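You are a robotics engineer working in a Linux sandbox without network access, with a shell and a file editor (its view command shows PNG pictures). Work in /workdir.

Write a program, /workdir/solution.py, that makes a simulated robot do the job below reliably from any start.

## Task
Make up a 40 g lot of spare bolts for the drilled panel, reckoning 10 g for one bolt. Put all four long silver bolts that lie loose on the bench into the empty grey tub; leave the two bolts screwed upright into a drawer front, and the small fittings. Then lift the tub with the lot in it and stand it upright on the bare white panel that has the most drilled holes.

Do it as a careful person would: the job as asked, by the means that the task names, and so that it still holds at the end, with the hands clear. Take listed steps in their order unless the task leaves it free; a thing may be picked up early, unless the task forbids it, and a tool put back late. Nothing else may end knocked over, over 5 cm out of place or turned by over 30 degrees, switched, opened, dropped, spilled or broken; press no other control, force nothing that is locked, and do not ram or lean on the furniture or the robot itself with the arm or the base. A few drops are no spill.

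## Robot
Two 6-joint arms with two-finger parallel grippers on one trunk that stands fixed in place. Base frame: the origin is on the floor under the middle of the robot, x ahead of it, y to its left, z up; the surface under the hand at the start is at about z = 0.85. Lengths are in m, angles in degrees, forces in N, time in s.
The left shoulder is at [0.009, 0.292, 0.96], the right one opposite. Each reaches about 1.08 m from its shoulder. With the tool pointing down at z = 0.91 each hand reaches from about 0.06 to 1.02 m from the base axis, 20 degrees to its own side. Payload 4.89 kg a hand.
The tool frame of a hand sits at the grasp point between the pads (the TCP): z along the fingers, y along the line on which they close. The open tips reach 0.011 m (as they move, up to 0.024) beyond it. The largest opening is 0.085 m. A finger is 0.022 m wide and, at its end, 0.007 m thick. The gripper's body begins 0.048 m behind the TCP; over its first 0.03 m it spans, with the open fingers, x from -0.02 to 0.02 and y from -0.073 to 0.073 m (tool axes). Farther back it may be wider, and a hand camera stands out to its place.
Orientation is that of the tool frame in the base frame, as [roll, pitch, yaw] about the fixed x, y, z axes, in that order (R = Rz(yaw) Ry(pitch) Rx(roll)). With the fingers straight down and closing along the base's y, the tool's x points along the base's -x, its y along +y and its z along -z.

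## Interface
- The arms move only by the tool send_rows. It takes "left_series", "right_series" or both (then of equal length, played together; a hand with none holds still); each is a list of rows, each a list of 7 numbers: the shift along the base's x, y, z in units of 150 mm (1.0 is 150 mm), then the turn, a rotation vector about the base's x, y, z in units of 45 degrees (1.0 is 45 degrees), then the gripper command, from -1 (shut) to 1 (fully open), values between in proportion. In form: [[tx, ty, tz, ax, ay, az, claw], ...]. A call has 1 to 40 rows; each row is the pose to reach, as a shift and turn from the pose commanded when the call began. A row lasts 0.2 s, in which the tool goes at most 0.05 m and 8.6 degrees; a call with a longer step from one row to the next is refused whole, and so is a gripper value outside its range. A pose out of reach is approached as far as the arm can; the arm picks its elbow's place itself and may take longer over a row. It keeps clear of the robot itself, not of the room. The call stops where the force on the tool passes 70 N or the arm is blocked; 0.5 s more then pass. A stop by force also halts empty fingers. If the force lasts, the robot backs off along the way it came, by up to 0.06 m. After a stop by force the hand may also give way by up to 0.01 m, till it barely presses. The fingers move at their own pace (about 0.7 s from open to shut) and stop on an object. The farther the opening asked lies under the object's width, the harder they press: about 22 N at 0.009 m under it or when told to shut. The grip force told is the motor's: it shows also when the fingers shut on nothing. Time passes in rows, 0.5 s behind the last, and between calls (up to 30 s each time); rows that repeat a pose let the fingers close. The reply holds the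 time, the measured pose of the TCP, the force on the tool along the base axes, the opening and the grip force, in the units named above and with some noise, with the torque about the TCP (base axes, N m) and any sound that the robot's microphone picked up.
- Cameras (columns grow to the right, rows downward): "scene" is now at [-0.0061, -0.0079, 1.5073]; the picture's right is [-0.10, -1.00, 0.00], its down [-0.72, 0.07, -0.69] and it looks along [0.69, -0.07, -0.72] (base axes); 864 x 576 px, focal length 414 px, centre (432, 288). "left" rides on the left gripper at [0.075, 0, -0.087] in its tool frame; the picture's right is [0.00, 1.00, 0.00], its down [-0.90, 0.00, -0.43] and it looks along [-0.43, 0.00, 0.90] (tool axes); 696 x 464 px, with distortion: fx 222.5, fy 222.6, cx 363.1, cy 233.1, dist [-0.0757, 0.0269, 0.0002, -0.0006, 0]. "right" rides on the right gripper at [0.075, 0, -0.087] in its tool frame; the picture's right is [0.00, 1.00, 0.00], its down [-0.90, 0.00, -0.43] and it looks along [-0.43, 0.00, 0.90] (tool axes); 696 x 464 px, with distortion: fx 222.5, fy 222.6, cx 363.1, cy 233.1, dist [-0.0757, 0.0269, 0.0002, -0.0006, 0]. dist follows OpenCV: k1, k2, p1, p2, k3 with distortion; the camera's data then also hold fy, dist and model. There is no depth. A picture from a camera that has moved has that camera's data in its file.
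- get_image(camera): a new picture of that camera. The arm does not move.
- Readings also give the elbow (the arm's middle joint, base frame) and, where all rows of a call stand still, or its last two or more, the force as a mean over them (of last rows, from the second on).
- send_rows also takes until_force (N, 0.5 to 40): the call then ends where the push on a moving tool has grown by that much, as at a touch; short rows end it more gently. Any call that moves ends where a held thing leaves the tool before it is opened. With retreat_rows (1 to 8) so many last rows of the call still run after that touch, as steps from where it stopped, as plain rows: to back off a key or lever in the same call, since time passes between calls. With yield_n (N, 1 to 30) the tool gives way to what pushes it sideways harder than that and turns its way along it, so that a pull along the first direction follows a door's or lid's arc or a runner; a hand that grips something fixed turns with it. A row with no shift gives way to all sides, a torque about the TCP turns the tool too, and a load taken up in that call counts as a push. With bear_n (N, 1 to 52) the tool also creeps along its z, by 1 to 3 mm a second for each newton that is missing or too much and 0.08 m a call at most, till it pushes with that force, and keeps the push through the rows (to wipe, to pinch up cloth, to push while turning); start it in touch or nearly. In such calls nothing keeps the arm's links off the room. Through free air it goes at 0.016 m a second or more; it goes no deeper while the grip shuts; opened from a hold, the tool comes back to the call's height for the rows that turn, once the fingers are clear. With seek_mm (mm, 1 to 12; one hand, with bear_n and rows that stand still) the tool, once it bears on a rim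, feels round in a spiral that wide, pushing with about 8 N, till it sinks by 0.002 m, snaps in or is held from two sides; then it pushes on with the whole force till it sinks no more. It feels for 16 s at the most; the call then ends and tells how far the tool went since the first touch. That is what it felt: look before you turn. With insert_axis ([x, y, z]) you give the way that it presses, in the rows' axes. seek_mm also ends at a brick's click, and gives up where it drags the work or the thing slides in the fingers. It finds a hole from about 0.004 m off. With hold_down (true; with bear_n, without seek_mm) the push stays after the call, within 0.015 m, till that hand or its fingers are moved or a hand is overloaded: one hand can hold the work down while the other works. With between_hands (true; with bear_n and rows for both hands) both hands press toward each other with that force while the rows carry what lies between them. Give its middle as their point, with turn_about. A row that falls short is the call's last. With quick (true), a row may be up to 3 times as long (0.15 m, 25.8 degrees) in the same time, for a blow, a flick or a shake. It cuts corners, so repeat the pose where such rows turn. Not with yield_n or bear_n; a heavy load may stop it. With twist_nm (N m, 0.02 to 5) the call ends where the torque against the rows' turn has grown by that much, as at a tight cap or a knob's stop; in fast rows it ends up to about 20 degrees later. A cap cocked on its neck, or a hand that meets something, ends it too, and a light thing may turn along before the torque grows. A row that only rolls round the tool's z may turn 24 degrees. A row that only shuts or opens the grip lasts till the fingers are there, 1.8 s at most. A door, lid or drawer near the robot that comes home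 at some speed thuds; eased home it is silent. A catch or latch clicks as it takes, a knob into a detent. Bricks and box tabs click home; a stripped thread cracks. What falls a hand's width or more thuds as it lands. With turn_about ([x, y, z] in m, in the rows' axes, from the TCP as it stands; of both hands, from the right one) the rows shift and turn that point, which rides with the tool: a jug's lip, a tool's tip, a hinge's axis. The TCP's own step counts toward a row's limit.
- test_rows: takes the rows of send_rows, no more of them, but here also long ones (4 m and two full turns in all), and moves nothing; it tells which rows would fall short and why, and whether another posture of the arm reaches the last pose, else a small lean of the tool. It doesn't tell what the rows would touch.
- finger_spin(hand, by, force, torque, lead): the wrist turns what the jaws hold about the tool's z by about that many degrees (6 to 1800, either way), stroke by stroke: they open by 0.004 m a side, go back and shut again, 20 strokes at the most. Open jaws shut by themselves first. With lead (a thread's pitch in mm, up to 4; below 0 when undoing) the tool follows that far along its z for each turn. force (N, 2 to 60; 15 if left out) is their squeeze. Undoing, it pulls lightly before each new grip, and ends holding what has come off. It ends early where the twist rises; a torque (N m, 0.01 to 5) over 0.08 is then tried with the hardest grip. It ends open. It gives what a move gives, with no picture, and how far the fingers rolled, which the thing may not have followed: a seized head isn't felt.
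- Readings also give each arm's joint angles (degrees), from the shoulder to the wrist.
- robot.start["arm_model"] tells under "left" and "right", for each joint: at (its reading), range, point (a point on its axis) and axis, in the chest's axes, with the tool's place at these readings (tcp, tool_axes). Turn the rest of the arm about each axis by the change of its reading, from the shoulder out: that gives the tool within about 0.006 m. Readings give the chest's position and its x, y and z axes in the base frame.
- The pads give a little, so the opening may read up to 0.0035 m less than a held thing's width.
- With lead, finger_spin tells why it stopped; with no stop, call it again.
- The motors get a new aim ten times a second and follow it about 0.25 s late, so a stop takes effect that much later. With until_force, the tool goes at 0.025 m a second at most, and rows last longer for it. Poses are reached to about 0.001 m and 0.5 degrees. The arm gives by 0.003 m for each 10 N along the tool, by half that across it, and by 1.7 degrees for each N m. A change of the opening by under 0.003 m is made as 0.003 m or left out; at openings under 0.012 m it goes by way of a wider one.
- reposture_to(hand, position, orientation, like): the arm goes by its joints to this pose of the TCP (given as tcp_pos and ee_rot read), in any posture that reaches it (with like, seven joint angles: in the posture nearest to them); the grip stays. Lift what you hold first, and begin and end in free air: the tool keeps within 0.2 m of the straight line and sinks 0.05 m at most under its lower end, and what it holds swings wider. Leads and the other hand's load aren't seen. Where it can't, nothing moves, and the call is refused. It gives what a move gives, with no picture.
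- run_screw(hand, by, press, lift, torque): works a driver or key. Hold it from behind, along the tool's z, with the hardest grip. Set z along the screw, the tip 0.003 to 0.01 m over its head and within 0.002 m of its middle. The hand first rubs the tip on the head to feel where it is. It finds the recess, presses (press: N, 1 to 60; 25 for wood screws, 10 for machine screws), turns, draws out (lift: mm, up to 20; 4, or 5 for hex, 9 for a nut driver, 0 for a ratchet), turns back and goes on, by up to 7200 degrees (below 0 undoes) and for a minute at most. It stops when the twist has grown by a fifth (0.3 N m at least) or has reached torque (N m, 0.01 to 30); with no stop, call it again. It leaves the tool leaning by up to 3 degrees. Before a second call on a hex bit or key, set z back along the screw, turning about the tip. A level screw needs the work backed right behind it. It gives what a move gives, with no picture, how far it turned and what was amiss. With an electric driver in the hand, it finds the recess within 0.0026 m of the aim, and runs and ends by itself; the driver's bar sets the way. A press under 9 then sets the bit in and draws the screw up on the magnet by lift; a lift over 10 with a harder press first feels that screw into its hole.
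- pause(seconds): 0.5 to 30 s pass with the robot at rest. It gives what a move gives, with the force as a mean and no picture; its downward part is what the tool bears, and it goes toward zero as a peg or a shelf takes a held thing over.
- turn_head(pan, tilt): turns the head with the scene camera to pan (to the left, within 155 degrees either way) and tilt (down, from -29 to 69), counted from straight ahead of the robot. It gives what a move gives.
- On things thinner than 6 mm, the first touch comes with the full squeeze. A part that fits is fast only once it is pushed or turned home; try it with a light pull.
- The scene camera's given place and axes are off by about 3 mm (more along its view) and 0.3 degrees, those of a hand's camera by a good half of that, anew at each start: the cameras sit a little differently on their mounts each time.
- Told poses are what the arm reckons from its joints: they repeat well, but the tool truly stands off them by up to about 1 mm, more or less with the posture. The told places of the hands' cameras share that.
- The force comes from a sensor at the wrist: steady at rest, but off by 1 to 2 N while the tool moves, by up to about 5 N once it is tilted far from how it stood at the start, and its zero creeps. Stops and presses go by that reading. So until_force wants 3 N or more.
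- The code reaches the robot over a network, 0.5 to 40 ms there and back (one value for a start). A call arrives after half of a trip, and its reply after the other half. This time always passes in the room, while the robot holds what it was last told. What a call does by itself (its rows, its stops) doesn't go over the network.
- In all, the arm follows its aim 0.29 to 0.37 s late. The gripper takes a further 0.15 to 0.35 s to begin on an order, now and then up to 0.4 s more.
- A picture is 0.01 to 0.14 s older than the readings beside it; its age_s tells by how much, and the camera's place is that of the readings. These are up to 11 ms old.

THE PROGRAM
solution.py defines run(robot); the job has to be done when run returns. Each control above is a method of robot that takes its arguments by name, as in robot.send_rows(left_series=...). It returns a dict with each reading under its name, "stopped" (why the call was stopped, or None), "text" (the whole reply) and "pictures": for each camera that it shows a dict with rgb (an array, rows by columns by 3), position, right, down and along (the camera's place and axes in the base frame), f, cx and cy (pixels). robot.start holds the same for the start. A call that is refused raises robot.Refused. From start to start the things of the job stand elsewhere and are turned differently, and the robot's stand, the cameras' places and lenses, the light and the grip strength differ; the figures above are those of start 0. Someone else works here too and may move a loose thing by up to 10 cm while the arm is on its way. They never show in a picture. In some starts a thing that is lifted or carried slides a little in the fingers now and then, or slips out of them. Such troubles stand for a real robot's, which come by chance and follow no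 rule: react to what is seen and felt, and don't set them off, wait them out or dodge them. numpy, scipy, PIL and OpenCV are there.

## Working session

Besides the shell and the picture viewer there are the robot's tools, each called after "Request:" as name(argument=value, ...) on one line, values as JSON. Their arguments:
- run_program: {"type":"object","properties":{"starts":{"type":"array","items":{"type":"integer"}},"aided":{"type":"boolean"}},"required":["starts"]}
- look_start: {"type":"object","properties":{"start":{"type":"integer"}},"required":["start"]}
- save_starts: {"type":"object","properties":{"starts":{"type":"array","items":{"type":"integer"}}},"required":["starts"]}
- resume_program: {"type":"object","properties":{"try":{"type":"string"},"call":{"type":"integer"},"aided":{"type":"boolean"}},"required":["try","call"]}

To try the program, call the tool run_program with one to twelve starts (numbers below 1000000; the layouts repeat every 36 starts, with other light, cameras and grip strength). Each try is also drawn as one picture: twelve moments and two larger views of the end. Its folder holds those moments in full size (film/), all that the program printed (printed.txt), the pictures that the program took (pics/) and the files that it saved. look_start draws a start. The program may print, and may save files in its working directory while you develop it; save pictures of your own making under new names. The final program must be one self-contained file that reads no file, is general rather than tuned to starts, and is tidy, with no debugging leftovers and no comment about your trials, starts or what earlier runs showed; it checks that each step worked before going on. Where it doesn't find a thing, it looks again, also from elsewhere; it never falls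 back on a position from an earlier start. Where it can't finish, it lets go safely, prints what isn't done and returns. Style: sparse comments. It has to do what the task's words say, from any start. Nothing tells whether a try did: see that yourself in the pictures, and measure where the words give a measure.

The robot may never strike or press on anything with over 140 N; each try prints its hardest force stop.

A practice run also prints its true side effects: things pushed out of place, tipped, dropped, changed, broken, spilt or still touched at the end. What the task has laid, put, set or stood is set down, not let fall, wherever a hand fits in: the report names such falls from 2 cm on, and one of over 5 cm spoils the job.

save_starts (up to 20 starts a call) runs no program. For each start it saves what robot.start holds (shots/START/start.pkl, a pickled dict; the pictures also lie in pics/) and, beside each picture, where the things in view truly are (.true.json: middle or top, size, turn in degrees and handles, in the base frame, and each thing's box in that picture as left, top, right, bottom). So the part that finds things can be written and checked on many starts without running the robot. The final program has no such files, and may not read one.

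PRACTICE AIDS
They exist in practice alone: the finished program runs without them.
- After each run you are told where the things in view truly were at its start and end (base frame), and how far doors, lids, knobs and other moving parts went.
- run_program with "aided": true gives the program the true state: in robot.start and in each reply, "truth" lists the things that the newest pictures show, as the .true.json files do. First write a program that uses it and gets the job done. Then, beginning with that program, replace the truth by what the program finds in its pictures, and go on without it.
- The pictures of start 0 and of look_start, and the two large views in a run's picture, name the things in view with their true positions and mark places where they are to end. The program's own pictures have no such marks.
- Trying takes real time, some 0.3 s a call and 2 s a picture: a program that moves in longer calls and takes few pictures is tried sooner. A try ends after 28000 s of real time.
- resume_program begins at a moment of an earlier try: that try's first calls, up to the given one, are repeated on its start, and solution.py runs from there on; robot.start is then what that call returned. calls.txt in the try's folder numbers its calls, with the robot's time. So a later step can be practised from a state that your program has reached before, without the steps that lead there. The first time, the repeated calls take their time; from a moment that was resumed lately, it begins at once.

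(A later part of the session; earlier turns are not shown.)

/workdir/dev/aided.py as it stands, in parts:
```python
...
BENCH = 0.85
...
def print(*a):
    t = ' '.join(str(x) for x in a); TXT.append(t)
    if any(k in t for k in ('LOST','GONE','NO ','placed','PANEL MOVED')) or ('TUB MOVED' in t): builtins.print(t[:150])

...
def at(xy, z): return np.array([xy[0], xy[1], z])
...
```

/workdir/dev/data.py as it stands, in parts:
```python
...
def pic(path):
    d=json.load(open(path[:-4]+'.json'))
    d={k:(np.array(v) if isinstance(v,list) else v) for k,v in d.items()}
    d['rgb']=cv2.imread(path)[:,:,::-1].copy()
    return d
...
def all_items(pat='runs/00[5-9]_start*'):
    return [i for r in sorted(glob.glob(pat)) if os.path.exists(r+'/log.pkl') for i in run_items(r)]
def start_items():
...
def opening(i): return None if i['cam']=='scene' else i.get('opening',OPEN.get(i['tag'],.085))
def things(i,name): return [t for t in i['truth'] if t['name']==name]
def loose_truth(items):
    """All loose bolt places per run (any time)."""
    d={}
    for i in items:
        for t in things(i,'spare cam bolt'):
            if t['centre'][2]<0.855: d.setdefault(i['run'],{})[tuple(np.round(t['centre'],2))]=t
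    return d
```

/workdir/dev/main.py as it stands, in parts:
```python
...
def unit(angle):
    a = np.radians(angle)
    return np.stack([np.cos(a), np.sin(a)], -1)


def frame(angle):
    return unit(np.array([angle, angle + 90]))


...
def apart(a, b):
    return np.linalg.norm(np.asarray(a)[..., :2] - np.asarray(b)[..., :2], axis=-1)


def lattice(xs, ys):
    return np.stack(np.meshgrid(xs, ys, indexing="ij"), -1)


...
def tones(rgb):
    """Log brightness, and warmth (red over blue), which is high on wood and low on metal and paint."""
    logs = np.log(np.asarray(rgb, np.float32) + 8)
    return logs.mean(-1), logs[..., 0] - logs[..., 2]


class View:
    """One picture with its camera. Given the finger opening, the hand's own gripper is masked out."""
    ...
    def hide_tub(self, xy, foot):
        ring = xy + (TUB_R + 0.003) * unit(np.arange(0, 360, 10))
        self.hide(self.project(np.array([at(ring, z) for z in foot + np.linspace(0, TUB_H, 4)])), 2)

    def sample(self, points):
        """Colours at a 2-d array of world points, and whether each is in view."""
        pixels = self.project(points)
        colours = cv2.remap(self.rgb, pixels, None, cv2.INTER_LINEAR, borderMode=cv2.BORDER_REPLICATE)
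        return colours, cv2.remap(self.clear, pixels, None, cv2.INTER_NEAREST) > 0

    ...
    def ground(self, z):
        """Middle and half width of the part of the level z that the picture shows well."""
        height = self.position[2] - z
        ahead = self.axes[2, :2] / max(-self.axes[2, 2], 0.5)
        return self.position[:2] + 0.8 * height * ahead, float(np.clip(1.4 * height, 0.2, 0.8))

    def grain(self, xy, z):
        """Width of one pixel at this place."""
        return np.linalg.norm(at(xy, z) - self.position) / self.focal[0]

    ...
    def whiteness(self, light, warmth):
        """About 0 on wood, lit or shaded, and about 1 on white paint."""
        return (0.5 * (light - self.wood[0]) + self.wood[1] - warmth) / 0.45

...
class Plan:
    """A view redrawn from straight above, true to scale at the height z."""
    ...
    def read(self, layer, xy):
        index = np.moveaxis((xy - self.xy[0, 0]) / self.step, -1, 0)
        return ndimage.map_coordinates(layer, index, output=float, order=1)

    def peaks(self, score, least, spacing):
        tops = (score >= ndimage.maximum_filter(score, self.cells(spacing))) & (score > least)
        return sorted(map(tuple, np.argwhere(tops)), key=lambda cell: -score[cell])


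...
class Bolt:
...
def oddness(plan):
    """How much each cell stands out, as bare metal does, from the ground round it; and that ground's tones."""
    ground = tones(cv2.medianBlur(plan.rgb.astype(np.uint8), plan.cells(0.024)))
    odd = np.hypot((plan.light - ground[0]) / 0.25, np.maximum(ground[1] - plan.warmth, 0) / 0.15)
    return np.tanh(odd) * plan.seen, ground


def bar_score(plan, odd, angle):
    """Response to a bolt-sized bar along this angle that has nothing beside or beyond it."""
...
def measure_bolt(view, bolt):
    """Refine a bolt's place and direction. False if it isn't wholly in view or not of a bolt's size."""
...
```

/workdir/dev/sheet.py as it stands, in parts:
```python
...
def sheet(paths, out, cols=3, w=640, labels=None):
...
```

```bash
cd /workdir && ls runs/006_start13/ runs/006_start13/pics | head -60; ls runs/006_start1/pics/*scene*; python dev/rep_all.py
```

```text
runs/006_start13/:
calls.txt
film
film.png
log.pkl
log.txt
pics
printed.txt
solution.py

runs/006_start13/pics:
000_left.json
000_left.png
000_right.json
000_right.png
000_scene.json
000_scene.png
007_scene.json
007_scene.png
009_left.json
009_left.png
011_left.json
011_left.png
014_left.json
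014_left.png
016_left.json
016_left.png
020_left.json
020_left.png
030_left.json
030_left.png
034_left.json
034_left.png
038_left.json
038_left.png
041_left.json
041_left.png
044_left.json
044_left.png
054_left.json
054_left.png
058_left.json
058_left.png
062_left.json
062_left.png
065_left.json
065_left.png
067_left.json
067_left.png
070_left.json
070_left.png
073_left.json
073_left.png
077_left.json
077_left.png
078_scene.json
078_scene.png
084_left.json
084_left.png
087_scene.json
runs/006_start1/pics/000_scene.json
runs/006_start1/pics/000_scene.png
runs/006_start1/pics/007_scene.json
runs/006_start1/pics/007_scene.png
runs/006_start1/pics/125_scene.json
runs/006_start1/pics/125_scene.png
runs/006_start1/pics/134_scene.json
runs/006_start1/pics/134_scene.png
time max [0.475 2.99  2.818]
tub wrong [('runs/005_start0/pics/144_scene.png', 'done', array([0.012, 0.   ])), ('runs/005_start4/pics/136_scene.png', 'done', array([0.013, 0.   ])), ('runs/006_start8/pics/093_left.png', 'bolt_hover', array([0.318, 0.   ]))]
tub missed Counter({('tub_around', 'r', np.float64(0.7)): 4, ('tub_around', 'l', np.float64(0.7)): 3, ('bolt_look', 'l', np.float64(0.6)): 2})
parked 40 missed 0 false 96 err50/max [2.973 3.313 1.    7.743 8.8   4.   ] minscore 0.4210959
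start 210 missed 7 false 412 err50/max [2.087 1.691 1.    7.634 8.346 7.   ] minscore 0.2891526
survey 88 missed 3 false 122 err50/max [ 1.534  0.982  1.    10.206  6.324 12.   ] minscore 0.35966754
bolt_look 34 missed 4 false 80 err50/max [1.027 0.741 1.    4.118 2.218 4.   ] minscore 0.4361826
bolt_hover 45 missed 2 false 50 err50/max [1.112 0.652 1.    3.532 2.975 7.   ] minscore 0.57254225
('parked', True) 7 X7(5,-14,1) 7 7 6 6 7 7 6 7
('survey', False) 4 7 X2(717,-307,-17) 6 X1(-561,-496,52) X1(-553,-500,55) 6 7 X1(-495,-612,59) 7 - X1(564,-587,-36) 5 - - 5 4 X2(659,-249,-22) 3 X2(-283,-640,78) X2(-291,-662,78) 1 X2(-781,98,0) - 5 - - 5 X2(-533,-560,54) X2(-532,-557,54)
('panel_look', False) 7 6 6 7 6 7 6 6 7 7
('panel_over', False) 3 4 3 3 2 4 2 3 3 3
('panel_over', True) 5 X3(8,-21,1) X4(4,-17,2) 4 6 4 4 4 4 4
('done', False) 4 4 4 3 2 4 2 4 4 3
('done', True) 3 X4(8,-21,1) X4(4,-17,2) 3 4 3 3 4 3 4
('start', True) 7 7 7 5 X1(-392,-206,55) 6 7 7 7 6 7 7 7 X2(703,77,7) X1(-459,-664,60) 6 7 7 7 7
('start', False) 3 3 X2(-487,-604,59) 3 7 5 X1(-760,92,0) 4 X2(-557,-503,55) 4 3 7 4 3 X1(684,-411,-17) 6 X1(-533,-561,54) 3 5 3 X1(546,-572,-36) 2 X1(747,226,29) 6 X2(-556,-531,58) 7 X2(724,74,7) X2(-7,16,-2) X1(-463,-658,60) 4 7 7 X1(655,-251,-25) 4 X1(382,635,66) 5 4 6 X2(680,381,34) 3
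```

View /workdir/dev/s1.png

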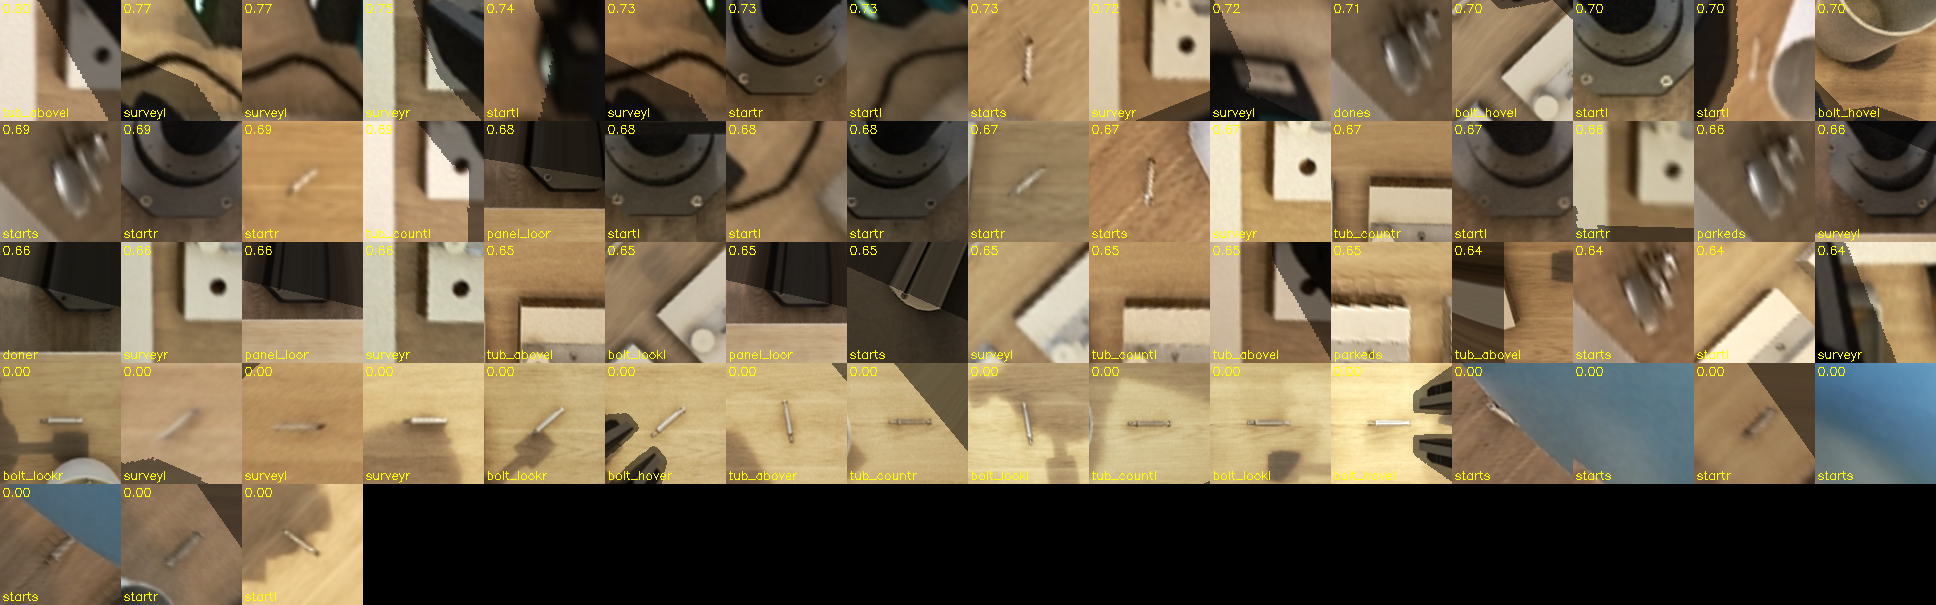

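```bash
cd /workdir && cat > dev/ev_feat.py <<'EOF'
import sys,time,collections; sys.path.insert(0,'dev')
from data import *; from main import *
from multiprocessing import Pool
cv2.setNumThreads(1)
it=all_items()+start_items()
last={}
for i in it:
    for n in ('glue tub',):
        t=things(i,n)
        if t: last[n]=t[0]
        i[n]=last[n]
LT=loose_truth(it)
def f(i):
    if i['tag'] in ('panel_over','tub_lifted','tub_in','tub_around'): return []
    v=View(pic(i['path']),opening(i)); T=i['glue tub']; foot=T['foot_top_z'][0]; txy=np.array(T['centre'][:2])
    v.hide_tub(txy,foot)
    z = BENCH + BOLT_DIA / 2
    centre, half = v.ground(z)
    plan = Plan(v, centre, half, z, float(np.clip(half / 250, 0.001, 0.002)))
    odd, _ = oddness(plan)
    white = v.whiteness(plan.light, plan.warmth)
    angles = np.arange(0, 180, 12)
    scores = np.array([bar_score(plan, odd, angle) for angle in angles])
    best=scores.max(0); out=[]
    for cell in plan.peaks(best, 0.25, 0.04):
        xy, angle = plan.xy[cell], angles[scores[:, cell[0], cell[1]].argmax()]
        ring = xy + (unit(np.arange(0, 360, 10)) * [0.033, 0.015]) @ frame(angle)
        ring = ring[plan.read(plan.seen, ring) > 0.5]
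        if len(ring) < 16: continue
        if np.median(plan.read(plan.light,ring))<v.wood[0]-1.5: continue
        b=Bolt(xy, angle, best[cell], v.position, v.grain(xy, z))
        ok=measure_bolt(v,b)
        d,t=min([(apart(b.xy,t['centre']),t) for t in LT[i['run']].values()],key=lambda a:a[0])
        p=Plan(v,b.xy,0.05,z,0.001)
        pts=b.xy+lattice(np.arange(-0.04,0.0401,0.001),np.arange(-0.024,0.0241,0.001))@frame(b.angle)
        col,seen=v.sample(at(pts,z))
        out.append(dict(path=i['path'],tag=i['tag'],cam=i['cam'],open=opening(i),xy=b.xy,angle=b.angle,score=b.score,ok=ok,d=d,grain=b.grain,wood=v.wood,col=col.astype(np.uint8),seen=seen,tub=apart(b.xy,txy),ringodd=plan.read(odd,ring).mean(),nring=len(ring)))
    return out
if __name__=='__main__':
    with Pool(2) as p: R=[c for r in p.map(f,it) for c in r]
    pickle.dump(R,open('dev/feat.pkl','wb')); print(len(R),sum(c['d']<0.014 for c in R))
EOF
time python dev/ev_feat.py
```

```text
15964 531
real	8m56.789s
user	15m26.175s
sys	0m16.639s
```

```bash
cd /workdir && cat > dev/feat2.py <<'EOF'
import sys,collections; sys.path.insert(0,'dev')
from data import *; from main import *; from sheet import *
R=pickle.load(open('dev/feat.pkl','rb'))
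G=lattice(np.arange(-0.04,0.0401,0.001),np.arange(-0.024,0.0241,0.001))
U,V=np.abs(G[...,0]),np.abs(G[...,1])
dist=np.hypot(np.maximum(U-0.019,0),V)
core=dist<0.003
ringm=(dist>0.010)&(dist<0.018)
def feats(c):
    l,w=tones(c['col']); s=c['seen']; r=ringm&s
    if r.sum()<50: r=ringm
    l0,w0=np.median(l[r]),np.median(w[r])
    wh=(0.5*(l-l0)+w0-w)/0.45
    whg=(0.5*(l-c['wood'][0])+c['wood'][1]-w)/0.45
    cool=w0-w
    return dict(l0=l0-c['wood'][0],w0=w0-c['wood'][1],wabs=w0,wrel=w0/c['wood'][1],whg=np.median(whg[r]),wh90=np.percentile(wh[r],90),wh10=np.percentile(wh[r],10),cool90=np.percentile(cool[r],90),cool10=np.percentile(cool[r],10),
      l10=np.percentile(l[r],10)-l0,l90=np.percentile(l[r],90)-l0,corecool=np.percentile(cool[core],70),corecool50=np.percentile(cool[core],50),corerel=np.percentile(cool[core],70)/w0,corel=np.median(l[core])-l0,corel90=np.percentile(l[core],90)-l0,corewh=np.percentile(wh[core],70),score=c['score'],ringodd=c['ringodd'],seen=s[ringm].mean())
for c in R: c['f']=feats(c)
P=[c for c in R if c['d']<0.014]; N=[c for c in R if c['d']>=0.014 and c['ok']]
if __name__=='__main__':
    np.set_printoptions(precision=2,suppress=True,linewidth=170)
    print(len(P),sum(c['ok'] for c in P),len(N))
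    for k in P[0]['f']:
        print(f'{k:10s}',np.percentile([c['f'][k] for c in P if c['ok']],[0,1,5,50,95,99,100]),np.percentile([c['f'][k] for c in P if c['ok'] and c['grain']<0.0012],[0,100]),np.percentile([c['f'][k] for c in N],[1,10,25,50,75,90,99]))
    print([(c['tag'],c['cam'][0],round(c['grain']*1000,1),round(c['f']['seen'],1)) for c in P if not c['ok']])
EOF
python dev/feat2.py
```

```text
531 513 7041
l0         [-0.55 -0.5  -0.28 -0.01  0.09  0.12  0.17] [-0.55  0.17] [-1.47 -1.12 -0.75 -0.33 -0.1   0.06  0.41]
w0         [-0.22 -0.15 -0.1  -0.01  0.02  0.03  0.04] [-0.22  0.01] [-0.7  -0.42 -0.31 -0.22 -0.06 -0.01  0.16]
wabs       [0.29 0.35 0.39 0.5  0.64 0.67 0.69] [0.29 0.64] [-0.15  0.11  0.21  0.33  0.46  0.55  0.71]
wrel       [0.6  0.72 0.81 0.99 1.04 1.06 1.08] [0.6  1.02] [-0.28  0.21  0.4   0.6   0.89  0.98  1.32]
whg        [-0.38 -0.25 -0.13 -0.02  0.21  0.31  0.46] [-0.24  0.46] [-1.68 -0.79 -0.36 -0.02  0.35  0.84  1.28]
wh90       [0.05 0.05 0.07 0.11 0.18 0.26 1.76] [0.05 0.38] [0.04 0.15 0.33 0.75 1.16 1.4  2.39]
wh10       [-0.58 -0.42 -0.25 -0.12 -0.07 -0.06 -0.04] [-0.58 -0.05] [-2.39 -1.5  -0.96 -0.52 -0.28 -0.17 -0.07]
cool90     [0.01 0.01 0.02 0.03 0.07 0.12 0.78] [0.01 0.14] [0.01 0.04 0.1  0.21 0.32 0.43 0.75]
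cool10     [-0.23 -0.1  -0.05 -0.03 -0.01 -0.01 -0.01] [-0.17 -0.01] [-0.79 -0.36 -0.23 -0.11 -0.05 -0.03 -0.02]
l10        [-0.6  -0.49 -0.28 -0.07 -0.03 -0.03 -0.02] [-0.6  -0.03] [-1.77 -1.07 -0.68 -0.33 -0.18 -0.11 -0.05]
l90        [0.02 0.02 0.03 0.05 0.15 0.35 0.53] [0.03 0.53] [0.02 0.08 0.17 0.39 0.59 0.88 1.42]
corecool   [-0.11  0.03  0.09  0.24  0.38  0.41  0.49] [-0.11  0.41] [-0.62 -0.11 -0.    0.08  0.2   0.3   0.62]
corecool50 [-0.16 -0.02  0.02  0.19  0.33  0.38  0.44] [-0.16  0.32] [-0.67 -0.2  -0.06  0.01  0.1   0.23  0.54]
corerel    [-0.22  0.06  0.18  0.47  0.72  0.81  0.84] [-0.22  0.84] [nan nan nan nan nan nan nan]
corel      [-0.47 -0.43 -0.31  0.05  0.34  0.5   0.56] [-0.47  0.53] [-1.57 -0.94 -0.52 -0.21  0.03  0.3   0.93]
corel90    [-0.29 -0.22 -0.11  0.25  0.56  0.71  0.83] [-0.27  0.83] [-0.97 -0.4  -0.07  0.28  0.53  0.77  1.5 ]
corewh     [-0.64 -0.24 -0.05  0.72  1.28  1.57  1.65] [-0.64  1.45] [-2.01 -0.99 -0.36  0.19  0.63  1.    2.06]
score      [0.25 0.31 0.4  0.62 0.75 0.79 0.83] [0.4  0.77] [0.25 0.27 0.31 0.37 0.44 0.52 0.66]
ringodd    [0.04 0.05 0.07 0.12 0.17 0.19 0.22] [0.05 0.2 ] [0.08 0.12 0.17 0.23 0.29 0.36 0.49]
seen       [0.54 0.67 0.9  1.   1.   1.   1.  ] [0.8 1. ] [0.56 0.82 1.   1.   1.   1.   1.  ]
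[('bolt_look', 'r', np.float64(1.2), np.float64(0.6)), ('survey', 'l', np.float64(2.9), np.float64(0.7)), ('tub_above', 'l', np.float64(1.3), np.float64(0.7)), ('bolt_look', 'l', np.float64(1.3), np.float64(0.8)), ('bolt_look', 'r', np.float64(1.2), np.float64(0.6)), ('survey', 'l', np.float64(1.9), np.float64(0.7)), ('survey', 'l', np.float64(2.7), np.float64(0.7)), ('survey', 'l', np.float64(1.6), np.float64(0.7)), ('bolt_look', 'r', np.float64(1.2), np.float64(0.6)), ('bolt_look', 'r', np.float64(1.2), np.float64(0.6)), ('survey', 'r', np.float64(1.9), np.float64(0.7)), ('bolt_look', 'r', np.float64(1.2), np.float64(0.6)), ('survey', 'r', np.float64(1.7), np.float64(0.7)), ('bolt_look', 'r', np.float64(1.2), np.float64(0.7)), ('survey', 'l', np.float64(2.3), np.float64(0.6)), ('tub_above', 'l', np.float64(1.4), np.float64(0.6)), ('start', 'r', np.float64(2.6), np.float64(0.7)), ('start', 'l', np.float64(2.8), np.float64(0.7))]/workdir/dev/feat2.py:17: RuntimeWarning: divide by zero encountered in scalar divide
  l10=np.percentile(l[r],10)-l0,l90=np.percentile(l[r],90)-l0,corecool=np.percentile(cool[core],70),corecool50=np.percentile(cool[core],50),corerel=np.percentile(cool[core],70)/w0,corel=np.median(l[core])-l0,corel90=np.percentile(l[core],90)-l0,corewh=np.percentile(wh[core],70),score=c['score'],ringodd=c['ringodd'],seen=s[ringm].mean())
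/workdir/dev/feat2.py:17: RuntimeWarning: invalid value encountered in scalar divide
  l10=np.percentile(l[r],10)-l0,l90=np.percentile(l[r],90)-l0,corecool=np.percentile(cool[core],70),corecool50=np.percentile(cool[core],50),corerel=np.percentile(cool[core],70)/w0,corel=np.median(l[core])-l0,corel90=np.percentile(l[core],90)-l0,corewh=np.percentile(wh[core],70),score=c['score'],ringodd=c['ringodd'],seen=s[ringm].mean())
```

```bash
cd /workdir && cat > dev/feat3.py <<'EOF'
import sys; sys.path.insert(0,'dev')
import warnings; warnings.filterwarnings('ignore')
from feat2 import *
def rule(f): return f['cool90']-f['cool10']<0.26 and f['wh90']<0.45 and f['wrel']>0.5 and f['l0']>-0.85 and f['ringodd']<0.23 and f['score']>0.3 and f['corecool']>0.05
def show(cs,out):
    ims=[]
    for c in cs:
        im=cv2.resize(c['col'][:,:,::-1].transpose(1,0,2),None,fx=2,fy=2); im[~cv2.resize(c['seen'].T.astype(np.uint8),None,fx=2,fy=2,interpolation=0).astype(bool)]//=2
        cv2.putText(im,f"{c['score']:.2f} c{c['f']['corecool']:.2f} g{c['grain']*1000:.1f}",(2,12),0,0.4,(0,255,255),1); cv2.putText(im,c['tag'][:9]+c['cam'][0]+f" {c['xy'][0]:.2f},{c['xy'][1]:.2f}",(2,94),0,0.38,(0,255,255),1); ims.append(im)
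    sheet(ims,out,cols=11,w=162,labels=['']*len(ims))
Pm=[c for c in P if c['ok'] and not rule(c['f'])]; Nf=sorted([c for c in N if rule(c['f'])],key=lambda c:-c['score'])
print(len(Pm),len(Nf),collections.Counter(c['tag'] for c in Nf), sum(c['tub']<0.5 for c in Nf))
show(Pm,'dev/s1.png'); show(Nf[:110],'dev/s2.png')
EOF
python dev/feat3.py
```

```text
18 156 Counter({'start': 72, 'survey': 17, 'tub_above': 15, 'tub_count': 14, 'parked': 10, 'done': 9, 'bolt_look': 7, 'panel_look': 6, 'bolt_hover': 5, 'tub_open': 1}) 108
```

View /workdir/dev/s1.png

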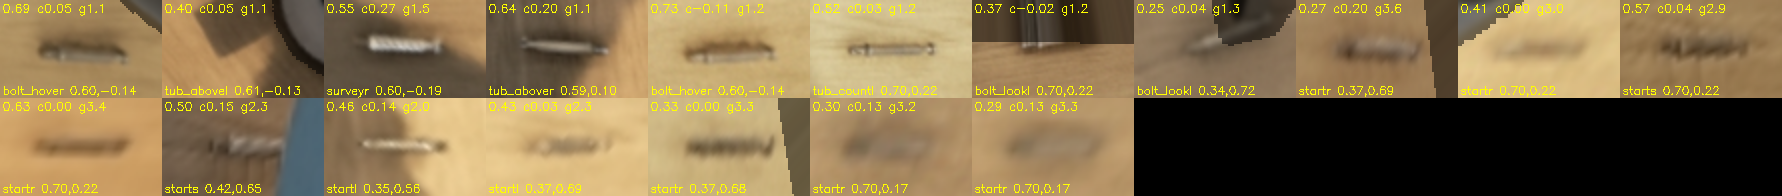

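View /workdir/dev/s2.png

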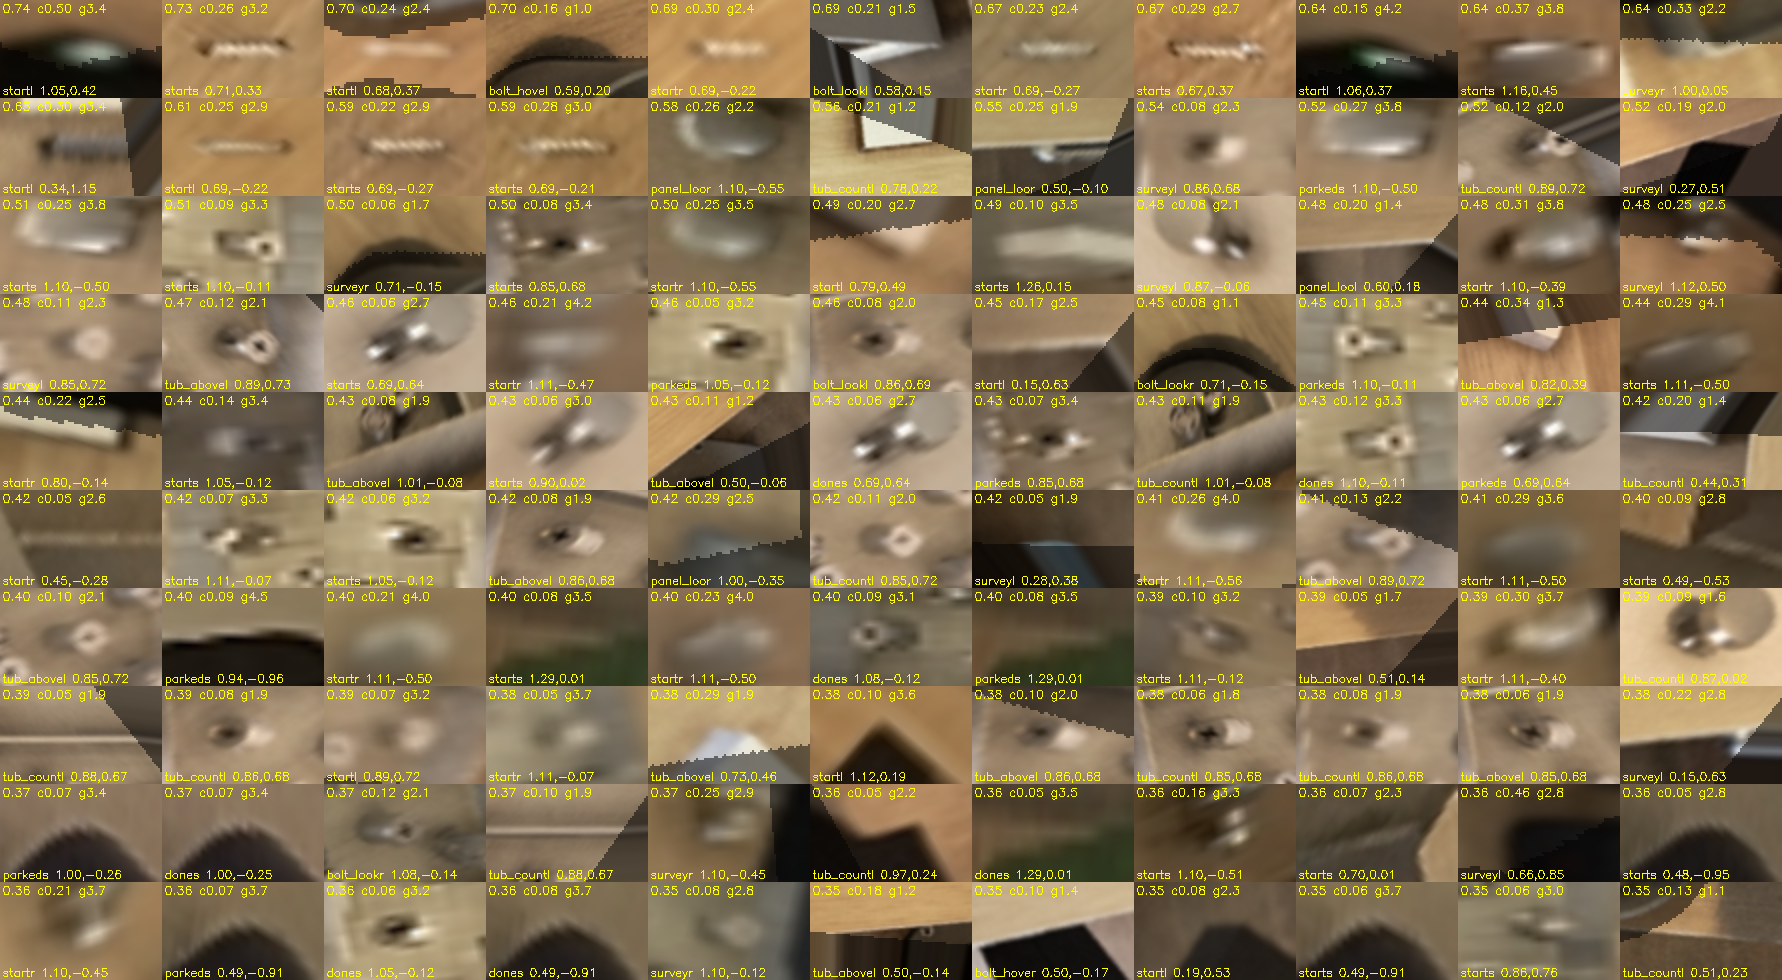

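```bash
cd /workdir && cat > dev/feat4.py <<'EOF'
import sys; sys.path.insert(0,'dev')
import warnings; warnings.filterwarnings('ignore')
from feat2 import *
from feat3 import show, Nf
for c in Nf[:16]:
    if c['tag']=='start' and c['xy'][0]<0.8:
        print(c['path'],np.round(c['xy'],3),round(c['d'],3))
it=start_items()
for i in it[::3]:
    print(i['run'],[np.round(t['centre'],2).tolist() for t in things(i,'spare cam bolt')])
EOF
python dev/feat4.py
```

```text
18 156 Counter({'start': 72, 'survey': 17, 'tub_above': 15, 'tub_count': 14, 'parked': 10, 'done': 9, 'bolt_look': 7, 'panel_look': 6, 'bolt_hover': 5, 'tub_open': 1}) 108
shots/4/pics/000_scene.png [0.707 0.328] 0.114
shots/1/pics/000_left.png [0.681 0.369] 0.124
shots/12/pics/000_right.png [ 0.693 -0.223] 0.127
shots/18/pics/000_right.png [ 0.692 -0.271] 0.124
shots/1/pics/000_scene.png [0.674 0.366] 0.117
shots/4/pics/000_left.png [0.336 1.146] 0.499
shots/12/pics/000_left.png [ 0.689 -0.22 ] 0.121
shots/18/pics/000_scene.png [ 0.69  -0.266] 0.119
shots/12/pics/000_scene.png [ 0.695 -0.215] 0.122
shots/0 [[0.6, -0.14, 0.85], [0.69, -0.22, 0.85], [0.59, 0.15, 0.85], [0.7, 0.22, 0.85]]
shots/1 [[0.56, 0.36, 0.85], [0.35, 0.56, 0.85], [0.37, 0.69, 0.85]]
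shots/2 [[0.6, -0.19, 0.85], [0.69, -0.27, 0.85], [0.59, 0.1, 0.85], [0.7, 0.17, 0.85]]
shots/3 [[0.6, -0.14, 0.85], [0.69, -0.22, 0.85], [0.59, 0.15, 0.85], [0.7, 0.22, 0.85]]
shots/4 [[0.59, 0.33, 0.85], [0.38, 0.52, 0.85], [0.41, 0.65, 0.85]]
shots/5 [[0.6, -0.14, 0.85], [0.69, -0.22, 0.85], [0.59, 0.15, 0.85], [0.7, 0.22, 0.85]]
shots/6 [[0.6, -0.14, 0.85], [0.69, -0.22, 0.85], [0.59, 0.15, 0.85], [0.7, 0.22, 0.85]]
shots/7 [[0.6, -0.14, 0.85], [0.69, -0.22, 0.85], [0.59, 0.15, 0.85], [0.7, 0.22, 0.85]]
shots/8 [[0.52, 0.4, 0.85], [0.65, 0.4, 0.85], [0.31, 0.59, 0.85], [0.34, 0.72, 0.85]]
shots/9 [[0.6, -0.14, 0.85], [0.69, -0.22, 0.85], [0.59, 0.15, 0.85], [0.7, 0.22, 0.85]]
shots/10 [[0.6, -0.14, 0.85], [0.69, -0.22, 0.85], [0.59, 0.15, 0.85], [0.7, 0.22, 0.85]]
shots/11 [[0.6, -0.14, 0.85], [0.69, -0.22, 0.85], [0.59, 0.15, 0.85], [0.7, 0.22, 0.85]]
shots/12 [[0.6, -0.14, 0.85], [0.59, 0.15, 0.85], [0.7, 0.22, 0.85]]
shots/13 [[0.59, 0.33, 0.85], [0.72, 0.33, 0.85], [0.38, 0.52, 0.85], [0.41, 0.65, 0.85]]
shots/14 [[0.56, 0.36, 0.85], [0.68, 0.37, 0.85], [0.35, 0.56, 0.85], [0.37, 0.69, 0.85]]
shots/15 [[0.6, -0.19, 0.85], [0.69, -0.27, 0.85], [0.59, 0.1, 0.85], [0.7, 0.17, 0.85]]
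shots/16 [[0.6, -0.19, 0.85], [0.69, -0.27, 0.85], [0.59, 0.1, 0.85], [0.7, 0.17, 0.85]]
shots/17 [[0.6, -0.14, 0.85], [0.69, -0.22, 0.85], [0.59, 0.15, 0.85], [0.7, 0.22, 0.85]]
shots/18 [[0.6, -0.19, 0.85], [0.59, 0.1, 0.85], [0.7, 0.17, 0.85]]
shots/19 [[0.6, -0.19, 0.85], [0.69, -0.27, 0.85], [0.59, 0.1, 0.85], [0.7, 0.17, 0.85]]
```

```bash
cd /workdir && cat > dev/feat5.py <<'EOF'
import sys; sys.path.insert(0,'dev')
import warnings; warnings.filterwarnings('ignore')
from feat2 import *
from feat3 import show
real=lambda c:c['tag']=='start' and 0.11<c['d']<0.13 and c['score']>0.58 and c['xy'][0]<0.75
N=[c for c in N if not real(c)]
flank=(V>0.007)&(V<0.010)&(U<0.015)
for c in P+N:
    l,w=tones(c['col']); r=ringm&c['seen']
    if r.sum()<50: r=ringm
    cool=np.median(w[r])-w
    c['f']['c85']=np.percentile(cool[dist<0.0045],85)
    c['f']['thirds']=min(np.percentile(cool[(V<0.0045)&(np.abs(G[...,0]-u)<0.005)],80) for u in(-0.011,0,0.011))
    c['f']['lspread']=np.subtract(*np.percentile(l[r],[90,10]))
def strict(f): return f['cool90']-f['cool10']<0.2 and f['wh90']<0.35 and f['wrel']>0.68 and f['l0']>-0.65 and f['ringodd']<0.21 and f['score']>0.36 and f['thirds']>0.07 and f['seen']>0.75 and f['lspread']<0.75
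def loose(f): return f['cool90']-f['cool10']<0.4 and f['wh90']<0.6 and f['wrel']>0.45 and f['l0']>-1 and f['ringodd']<0.27 and f['thirds']>0.02
np.set_printoptions(precision=2,suppress=True,linewidth=170)
for k in('c85','thirds','lspread'): print(k,np.percentile([c['f'][k] for c in P if c['ok']],[0,1,2,5,50,95,99,100]))
Pm=[c for c in P if c['ok'] and not strict(c['f'])]; Nf=sorted([c for c in N if strict(c['f'])],key=lambda c:-c['score'])
print('strict',len(Pm),collections.Counter(c['tag'] for c in Pm),len(Nf),collections.Counter(c['tag'] for c in Nf), sum(c['tub']<0.5 for c in Nf))
print('loose',[(c['tag'],round(c['grain']*1000,1)) for c in P if c['ok'] and not loose(c['f'])],sum(loose(c['f']) for c in N if c['grain']<0.0014))
show(Pm,'dev/s1.png'); show(Nf[:55]+sorted([c for c in N if loose(c['f']) and c['grain']<0.0014],key=lambda c:-c['score'])[:33],'dev/s2.png')
EOF
python dev/feat5.py
```

```text
18 156 Counter({'start': 72, 'survey': 17, 'tub_above': 15, 'tub_count': 14, 'parked': 10, 'done': 9, 'bolt_look': 7, 'panel_look': 6, 'bolt_hover': 5, 'tub_open': 1}) 108
c85 [0.02 0.06 0.08 0.11 0.25 0.39 0.43 0.5 ]
thirds [-0.03  0.02  0.05  0.08  0.22  0.37  0.41  0.45]
lspread [0.04 0.05 0.06 0.07 0.13 0.45 0.59 0.77]
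strict 48 Counter({'start': 24, 'survey': 7, 'tub_count': 5, 'tub_above': 4, 'bolt_look': 4, 'bolt_hover': 2, 'parked': 2}) 6 Counter({'start': 4, 'panel_look': 2}) 2
loose [('tub_above', np.float64(1.1)), ('bolt_look', np.float64(1.2)), ('bolt_look', np.float64(1.3)), ('start', np.float64(3.0)), ('start', np.float64(2.3)), ('start', np.float64(3.3))] 56
```

View /workdir/dev/s2.png

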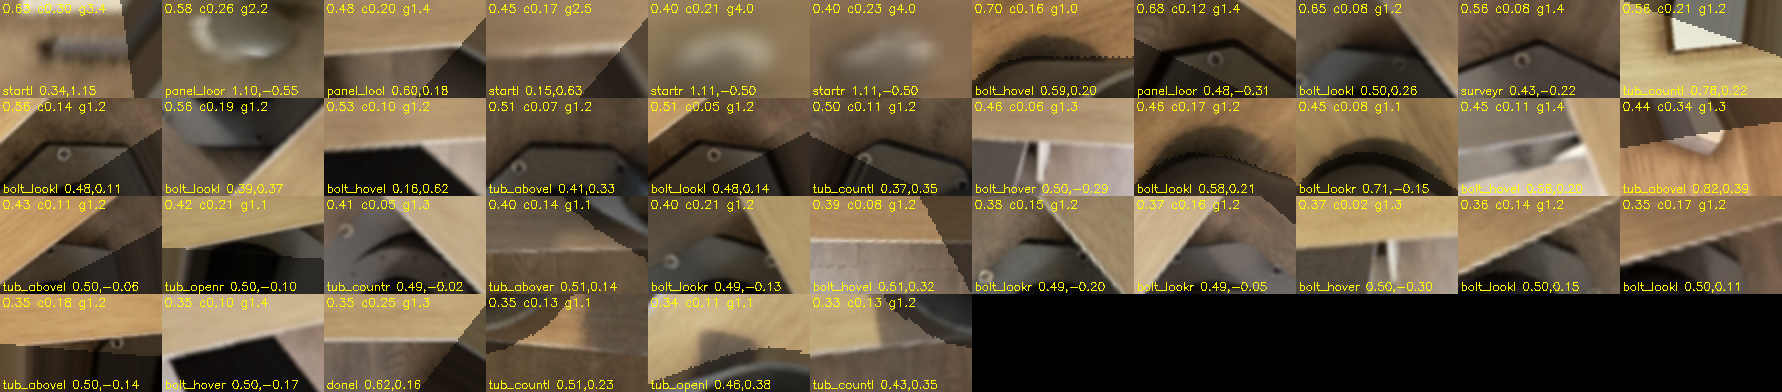

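```bash
cd /workdir && cat > dev/lay.py <<'EOF'
import sys; sys.path.insert(0,'dev')
from data import *
it=start_items()
for i in it[::3]:
    T=things(i,'glue tub')[0]; P=things(i,'drilled panel')[0]
    print(i['run'],'tub',np.round(T['centre'],3),T['foot_top_z'],'panel',np.round(P['centre'],3),round(P['yaw']),'head',i['state'].get('head pan, tilt'),'L',i['state']['left_tcp_pos'],'R',i['state']['right_tcp_pos'])
print(it[0]['state'].keys())
for s,h in it[0]['state']['arm_model'].items(): print(s,[(j['range']) for j in h['joints']] if 'joints' in h else h)
R=pickle.load(open('dev/all.pkl','rb'))
print([(None if r['tub'] is None else round(r['tub'][0]*1000,1),round(r['tubvis'],2)) for r in R if r['tag']=='tub_in'])
EOF
python dev/lay.py; grep -n "PANEL MOVED\|TUB MOVED" -B6 -A2 runs/006_start13/log.txt | cut -c1-200; cat runs/006_start13/calls.txt | sed -n 1,12p
```

```text
shots/0 tub [ 0.674 -0.115  0.893] [0.85, 0.935] panel [ 0.75  -0.428  0.857] 107 head [-5.6, 46.2] L [0.459, 0.1186, 1.1867] R [0.5454, -0.2974, 1.1853]
shots/1 tub [0.631 0.446 0.893] [0.85, 0.935] panel [0.85  0.249 0.857] -104 head [24.8, 50.7] L [0.4245, 0.5072, 1.1581] R [0.3867, 0.0296, 1.234]
shots/2 tub [0.554 0.175 0.893] [0.85, 0.935] panel [ 0.695 -0.397  0.857] -168 head [-3.4, 41.1] L [0.4581, 0.1254, 1.2189] R [0.5033, -0.2469, 1.2154]
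shots/3 tub [0.707 0.113 0.893] [0.85, 0.935] panel [ 0.739 -0.424  0.857] -90 head [-11.7, 53.3] L [0.4292, 0.2009, 1.2409] R [0.5179, -0.2148, 1.2088]
shots/4 tub [0.427 0.436 0.893] [0.85, 0.935] panel [0.82  0.199 0.857] -100 head [34.3, 54.4] L [0.4367, 0.5507, 1.2292] R [0.3822, 0.0673, 1.1254]
shots/5 tub [ 0.714 -0.09   0.893] [0.85, 0.935] panel [ 0.823 -0.365  0.857] 172 head [-18.8, 43.6] L [0.4572, 0.1271, 1.2031] R [0.4709, -0.3043, 1.238]
shots/6 tub [0.542 0.029 0.893] [0.85, 0.935] panel [ 0.73  -0.428  0.857] 61 head [-20.6, 48.2] L [0.4437, 0.1679, 1.2277] R [0.4283, -0.2034, 1.2395]
shots/7 tub [0.709 0.124 0.893] [0.85, 0.935] panel [ 0.639 -0.438  0.857] 107 head [-24.2, 52.0] L [0.526, 0.1954, 1.1468] R [0.494, -0.2655, 1.2465]
shots/8 tub [0.498 0.519 0.893] [0.85, 0.935] panel [0.82  0.291 0.857] -99 head [23.7, 46.8] L [0.3992, 0.4404, 1.2423] R [0.3846, 0.0468, 1.2429]
shots/9 tub [0.707 0.03  0.893] [0.85, 0.935] panel [ 0.708 -0.412  0.857] -156 head [-19.6, 49.7] L [0.4417, 0.1722, 1.2458] R [0.4357, -0.188, 1.2299]
shots/10 tub [ 0.624 -0.001  0.893] [0.85, 0.935] panel [ 0.697 -0.44   0.857] 126 head [-5.9, 35.0] L [0.5409, 0.147, 1.1491] R [0.425, -0.2092, 1.2455]
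shots/11 tub [0.693 0.124 0.893] [0.85, 0.935] panel [ 0.672 -0.426  0.857] 61 head [-21.4, 51.0] L [0.534, 0.1699, 1.1589] R [0.5139, -0.224, 1.212]
shots/12 tub [0.719 0.011 0.893] [0.85, 0.935] panel [ 0.646 -0.408  0.857] -148 head [-20.3, 52.9] L [0.5242, 0.1972, 1.1922] R [0.4735, -0.2998, 1.2055]
shots/13 tub [0.453 0.496 0.893] [0.85, 0.935] panel [0.916 0.323 0.857] 128 head [26.6, 32.2] L [0.4421, 0.4829, 1.2159] R [0.3837, 0.0597, 1.1835]
shots/14 tub [0.486 0.472 0.893] [0.85, 0.935] panel [0.897 0.255 0.857] -105 head [34.7, 36.5] L [0.3298, 0.4534, 1.1951] R [0.3815, 0.0693, 1.1975]
shots/15 tub [0.545 0.015 0.893] [0.85, 0.935] panel [ 0.65  -0.387  0.857] -1 head [-19.6, 52.5] L [0.4621, 0.1076, 1.177] R [0.4867, -0.2787, 1.2402]
shots/16 tub [0.719 0.014 0.893] [0.85, 0.935] panel [ 0.854 -0.415  0.857] 112 head [-7.7, 37.0] L [0.3779, 0.0871, 1.2242] R [0.5665, -0.3096, 1.187]
shots/17 tub [0.595 0.061 0.893] [0.85, 0.935] panel [ 0.742 -0.397  0.857] 24 head [-22.2, 48.9] L [0.5182, 0.2142, 1.1925] R [0.514, -0.2229, 1.17]
shots/18 tub [ 0.56  -0.007  0.893] [0.85, 0.935] panel [ 0.676 -0.466  0.857] 84 head [-27.1, 36.2] L [0.3733, 0.1057, 1.2394] R [0.5034, -0.2453, 1.2333]
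shots/19 tub [ 0.621 -0.042  0.893] [0.85, 0.935] panel [ 0.767 -0.488  0.857] 56 head [-18.3, 41.2] L [0.4659, 0.0892, 1.1565] R [0.4636, -0.3156, 1.2359]
dict_keys(['stopped', 'text', 'time_s', 'left_tcp_pos', 'left_ee_rot', 'left_force', 'left_moment', 'left_grip_width', 'left_grasp_force', 'left_joint angles', 'left_elbow', 'right_tcp_pos', 'right_ee_rot', 'right_force', 'right_moment', 'right_grip_width', 'right_grasp_force', 'right_joint angles', 'right_elbow', 'chest position', 'chest axes', 'head pan, tilt', 'arm_model'])
left {'at': [21.5, -1.06, 0.0, 84.63, 83.53, 90.02, 21.44], 'range': [[-170.0, 170.0], [-95.0, 112.0], [0.0, 0.0], [2.0, 164.0], [-66.0, 273.0], [-170.0, 170.0], [-175.0, 175.0]], 'point': [[0.06, 0.42, 0.0], [0.0094, 0.2916, 0.0], [0.0094, 0.2916, 0.0], [0.0501, 0.4164, 0.4249], [0.4125, 0.2736, 0.4688], [0.366, 0.1554, 0.4688], [0.459, 0.1188, 0.3688]], 'axis': [[0.0, 0.0, -1.0], [0.3665, 0.9304, 0.0], [0.0, 0.0, 0.0], [0.3665, 0.9304, 0.0], [-0.3665, -0.9304, 0.0], [0.9304, -0.3665, -0.0006], [0.0005, -0.0006, 1.0]], 'slides': [False, False, False, False, False, False, False], 'tcp': [0.4589, 0.1189, 0.2267], 'tool_axes': [[-1.0, 0.0011, 0.0005], [0.0011, 1.0, 0.0006], [-0.0005, 0.0006, -1.0]]}
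right {'at': [-1.3, -0.94, 0.0, 84.74, 83.76, 90.0, -1.27], 'range': [[-170.0, 170.0], [-95.0, 112.0], [0.0, 0.0], [2.0, 164.0], [-66.0, 273.0], [-170.0, 170.0], [-175.0, 175.0]], 'point': [[0.06, -0.42, 0.0], [0.0631, -0.282, 0.0], [0.0631, -0.282, 0.0], [0.0532, -0.4128, 0.4249], [0.4428, -0.4217, 0.4673], [0.4457, -0.2948, 0.4673], [0.5456, -0.297, 0.3673]], 'axis': [[0.0, 0.0, 1.0], [0.0228, 0.9997, 0.0], [0.0, 0.0, 0.0], [0.0228, 0.9997, 0.0], [-0.0228, -0.9997, 0.0], [-0.9997, 0.0228, 0.0005], [-0.0005, 0.0, -1.0]], 'slides': [False, False, False, False, False, False, False], 'tcp': [0.5455, -0.297, 0.2252], 'tool_axes': [[-1.0, 0.0006, 0.0005], [0.0006, 1.0, 0.0], [-0.0005, 0.0, -1.0]]}
[(None, np.float64(0.31)), (None, np.float64(0.31)), (None, np.float64(0.31)), (None, np.float64(0.33)), (None, np.float64(0.33)), (None, np.float64(0.31)), (None, np.float64(0.31)), (None, np.float64(0.31)), (None, np.float64(0.31)), (None, np.float64(0.33)), (None, np.float64(0.31)), (None, np.float64(0.31)), (None, np.float64(0.33)), (None, np.float64(0.31)), (None, np.float64(0.28)), (None, np.float64(0.28)), (None, np.float64(0.33)), (None, np.float64(0.39)), (None, np.float64(0.33)), (None, np.float64(0.44)), (None, np.float64(0.31)), (None, np.float64(0.28)), (None, np.float64(0.31)), (None, np.float64(0.28)), (None, np.float64(0.33)), (None, np.float64(0.33)), (None, np.float64(0.33)), (None, np.float64(0.31)), (None, np.float64(0.31)), (None, np.float64(0.31)), (None, np.float64(0.28)), (None, np.float64(0.33)), (None, np.float64(0.39)), (None, np.float64(0.31)), (None, np.float64(0.31)), (None, np.float64(0.31)), (None, np.float64(0.33)), (None, np.float64(0.33))]
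38-touch [ 4.57239083e-05 -3.46611421e-04  5.26914963e-04]
39-  48.1 left -> [0.7258 0.3328 0.8779] y-5 t22 err [ 0.1  0.1 -0.3] F[-0.7, -0.3, -0.1] w0.02 g0.0 J[-2.9, 43.0, 0.0, 66.6, 87.5, 93.1, -7.3]  []
40-  49.1 left -> [0.7258 0.3328 0.8779] y-5 t22 err [-0.1  0.   0.3] F[-0.1, -0.5, -0.6] w0.006 g29.4 J[-3.0, 42.5, 0.0, 67.4, 88.4, 92.9, -7.5]  []
41-  50.4 left -> [0.7519 0.3309 0.9413] y-5 t22 err [-0.3 -0.1  0.1] F[-0.7, -0.1, -1.0] w0.006 g29.4 J[-2.7, 44.4, 0.0, 54.5, 76.8, 93.0, -7.0]  []
42-  51.6 left -> [0.7519 0.3309 1.01  ] y-5 t0 err [-0.3  0.2 -0.5] F[0.1, -0.2, -1.1] w0.006 g28.8 J[-3.7, 28.3, 0.0, 73.9, 102.1, 90.0, -8.7]  []
43-  53.8 left -> [0.454 0.495 1.01 ] y-5 t0 err [-0.1 -0.5 -0.5] F[0.3, 0.1, -0.7] w0.006 g29.2 J[-30.3, -12.9, 0.0, 121.2, 108.4, 89.9, -35.3]  []
44:   PANEL MOVED (array([0.916, 0.323]), 128.0) [0.877 0.238 0.857] 129.0
45-  55.0 left -> [0.454 0.495 0.955] y-5 t0 err [0.1 0.3 0.4] F[0.1, 0.0, -0.4] w0.006 g28.9 J[-30.3, -9.4, 0.0, 127.1, 117.8, 90.0, -35.4]  []
46-  57.3 left -> [0.454 0.495 0.916] y-5 t0 err [0.6 0.4 0.1] F[0.1, 0.4, -0.3] w0.006 g29.5 J[-30.3, -5.8, 0.0, 130.7, 125.0, 90.0, -35.3]  []
--
59-  67.5 left -> [0.454 0.495 0.99 ] y29 t0 err [-0.6 -0.1  0.4] F[0.4, -0.1, -0.6] w0.0853 g0.1 J[-30.6, -12.2, 0.0, 123.8, 112.1, 89.5, -1.4]  []
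60-  71.2 left -> [0.454 0.495 0.915] y29 t0 err [1.1 0.1 0.2] F[0.3, -0.1, -0.1] w0.0853 g0.0 J[-30.1, -5.4, 0.0, 130.6, 125.0, 90.3, -0.9]  []
61-  72.2 left -> [0.4551 0.4951 0.9152] y29 t0 err [0.  0.  0.1] F[-0.2, 0.1, 0.5] w0.074 g30.9 J[-30.1, -5.4, 0.0, 130.6, 125.0, 90.3, -0.9]  []
62-  73.6 left -> [0.454 0.495 0.958] y29 t0 err [-0.3  0.3 -0.3] F[0.1, 0.4, -1.5] w0.074 g31.0 J[-30.5, -9.8, 0.0, 127.1, 117.6, 89.7, -0.9]  []
63-  78.3 left -> [0.877 0.238 0.958] y-4 t0 err [-84.9  51.    0.1] F[-0.3, 0.1, -0.7] w0.074 g31.1 J[-0.2, 36.6, 0.0, 68.3, 104.8, 90.1, 2.7]  []
64-  79.9 left -> [0.877 0.238 0.958] y-4 t0 err [ 0.1  0.4 -0.3] F[0.0, 0.5, -0.6] w0.074 g31.0 J[3.3, 51.9, 0.0, 41.3, 93.3, 90.1, -0.4]  []
65:   TUB MOVED [0.453 0.495] [0.876 0.239 0.935] 0
66-  82.0 left -> [0.877 0.238 0.92 ] y-4 t0 err [-0.1  0.7 10.6] F[0.1, 0.2, 0.4] w0.074 g30.8 J[3.3, 52.4, 0.0, 44.3, 96.8, 90.1, -0.4] stopped in row 1 (left hand): the force on the tool changed by
67-  83.0 left -> [0.8769 0.2387 0.9306] y-4 t0 err [ 0.4 -0.7 -0.3] F[0.8, 0.2, -0.1] w0.0853 g0.0 J[3.2, 52.3, 0.0, 44.8, 97.3, 89.7, -0.5]  []
1 0.1 s test_rows
2 1.5 s send_rows
3 2.5 s send_rows
4 3.4 s send_rows
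5 6.2 s send_rows
6 6.2 s get_image
7 8.7 s send_rows
8 8.7 s get_image
9 10.3 s send_rows
10 10.3 s get_image
11 12.3 s send_rows
12 12.3 s get_image
```

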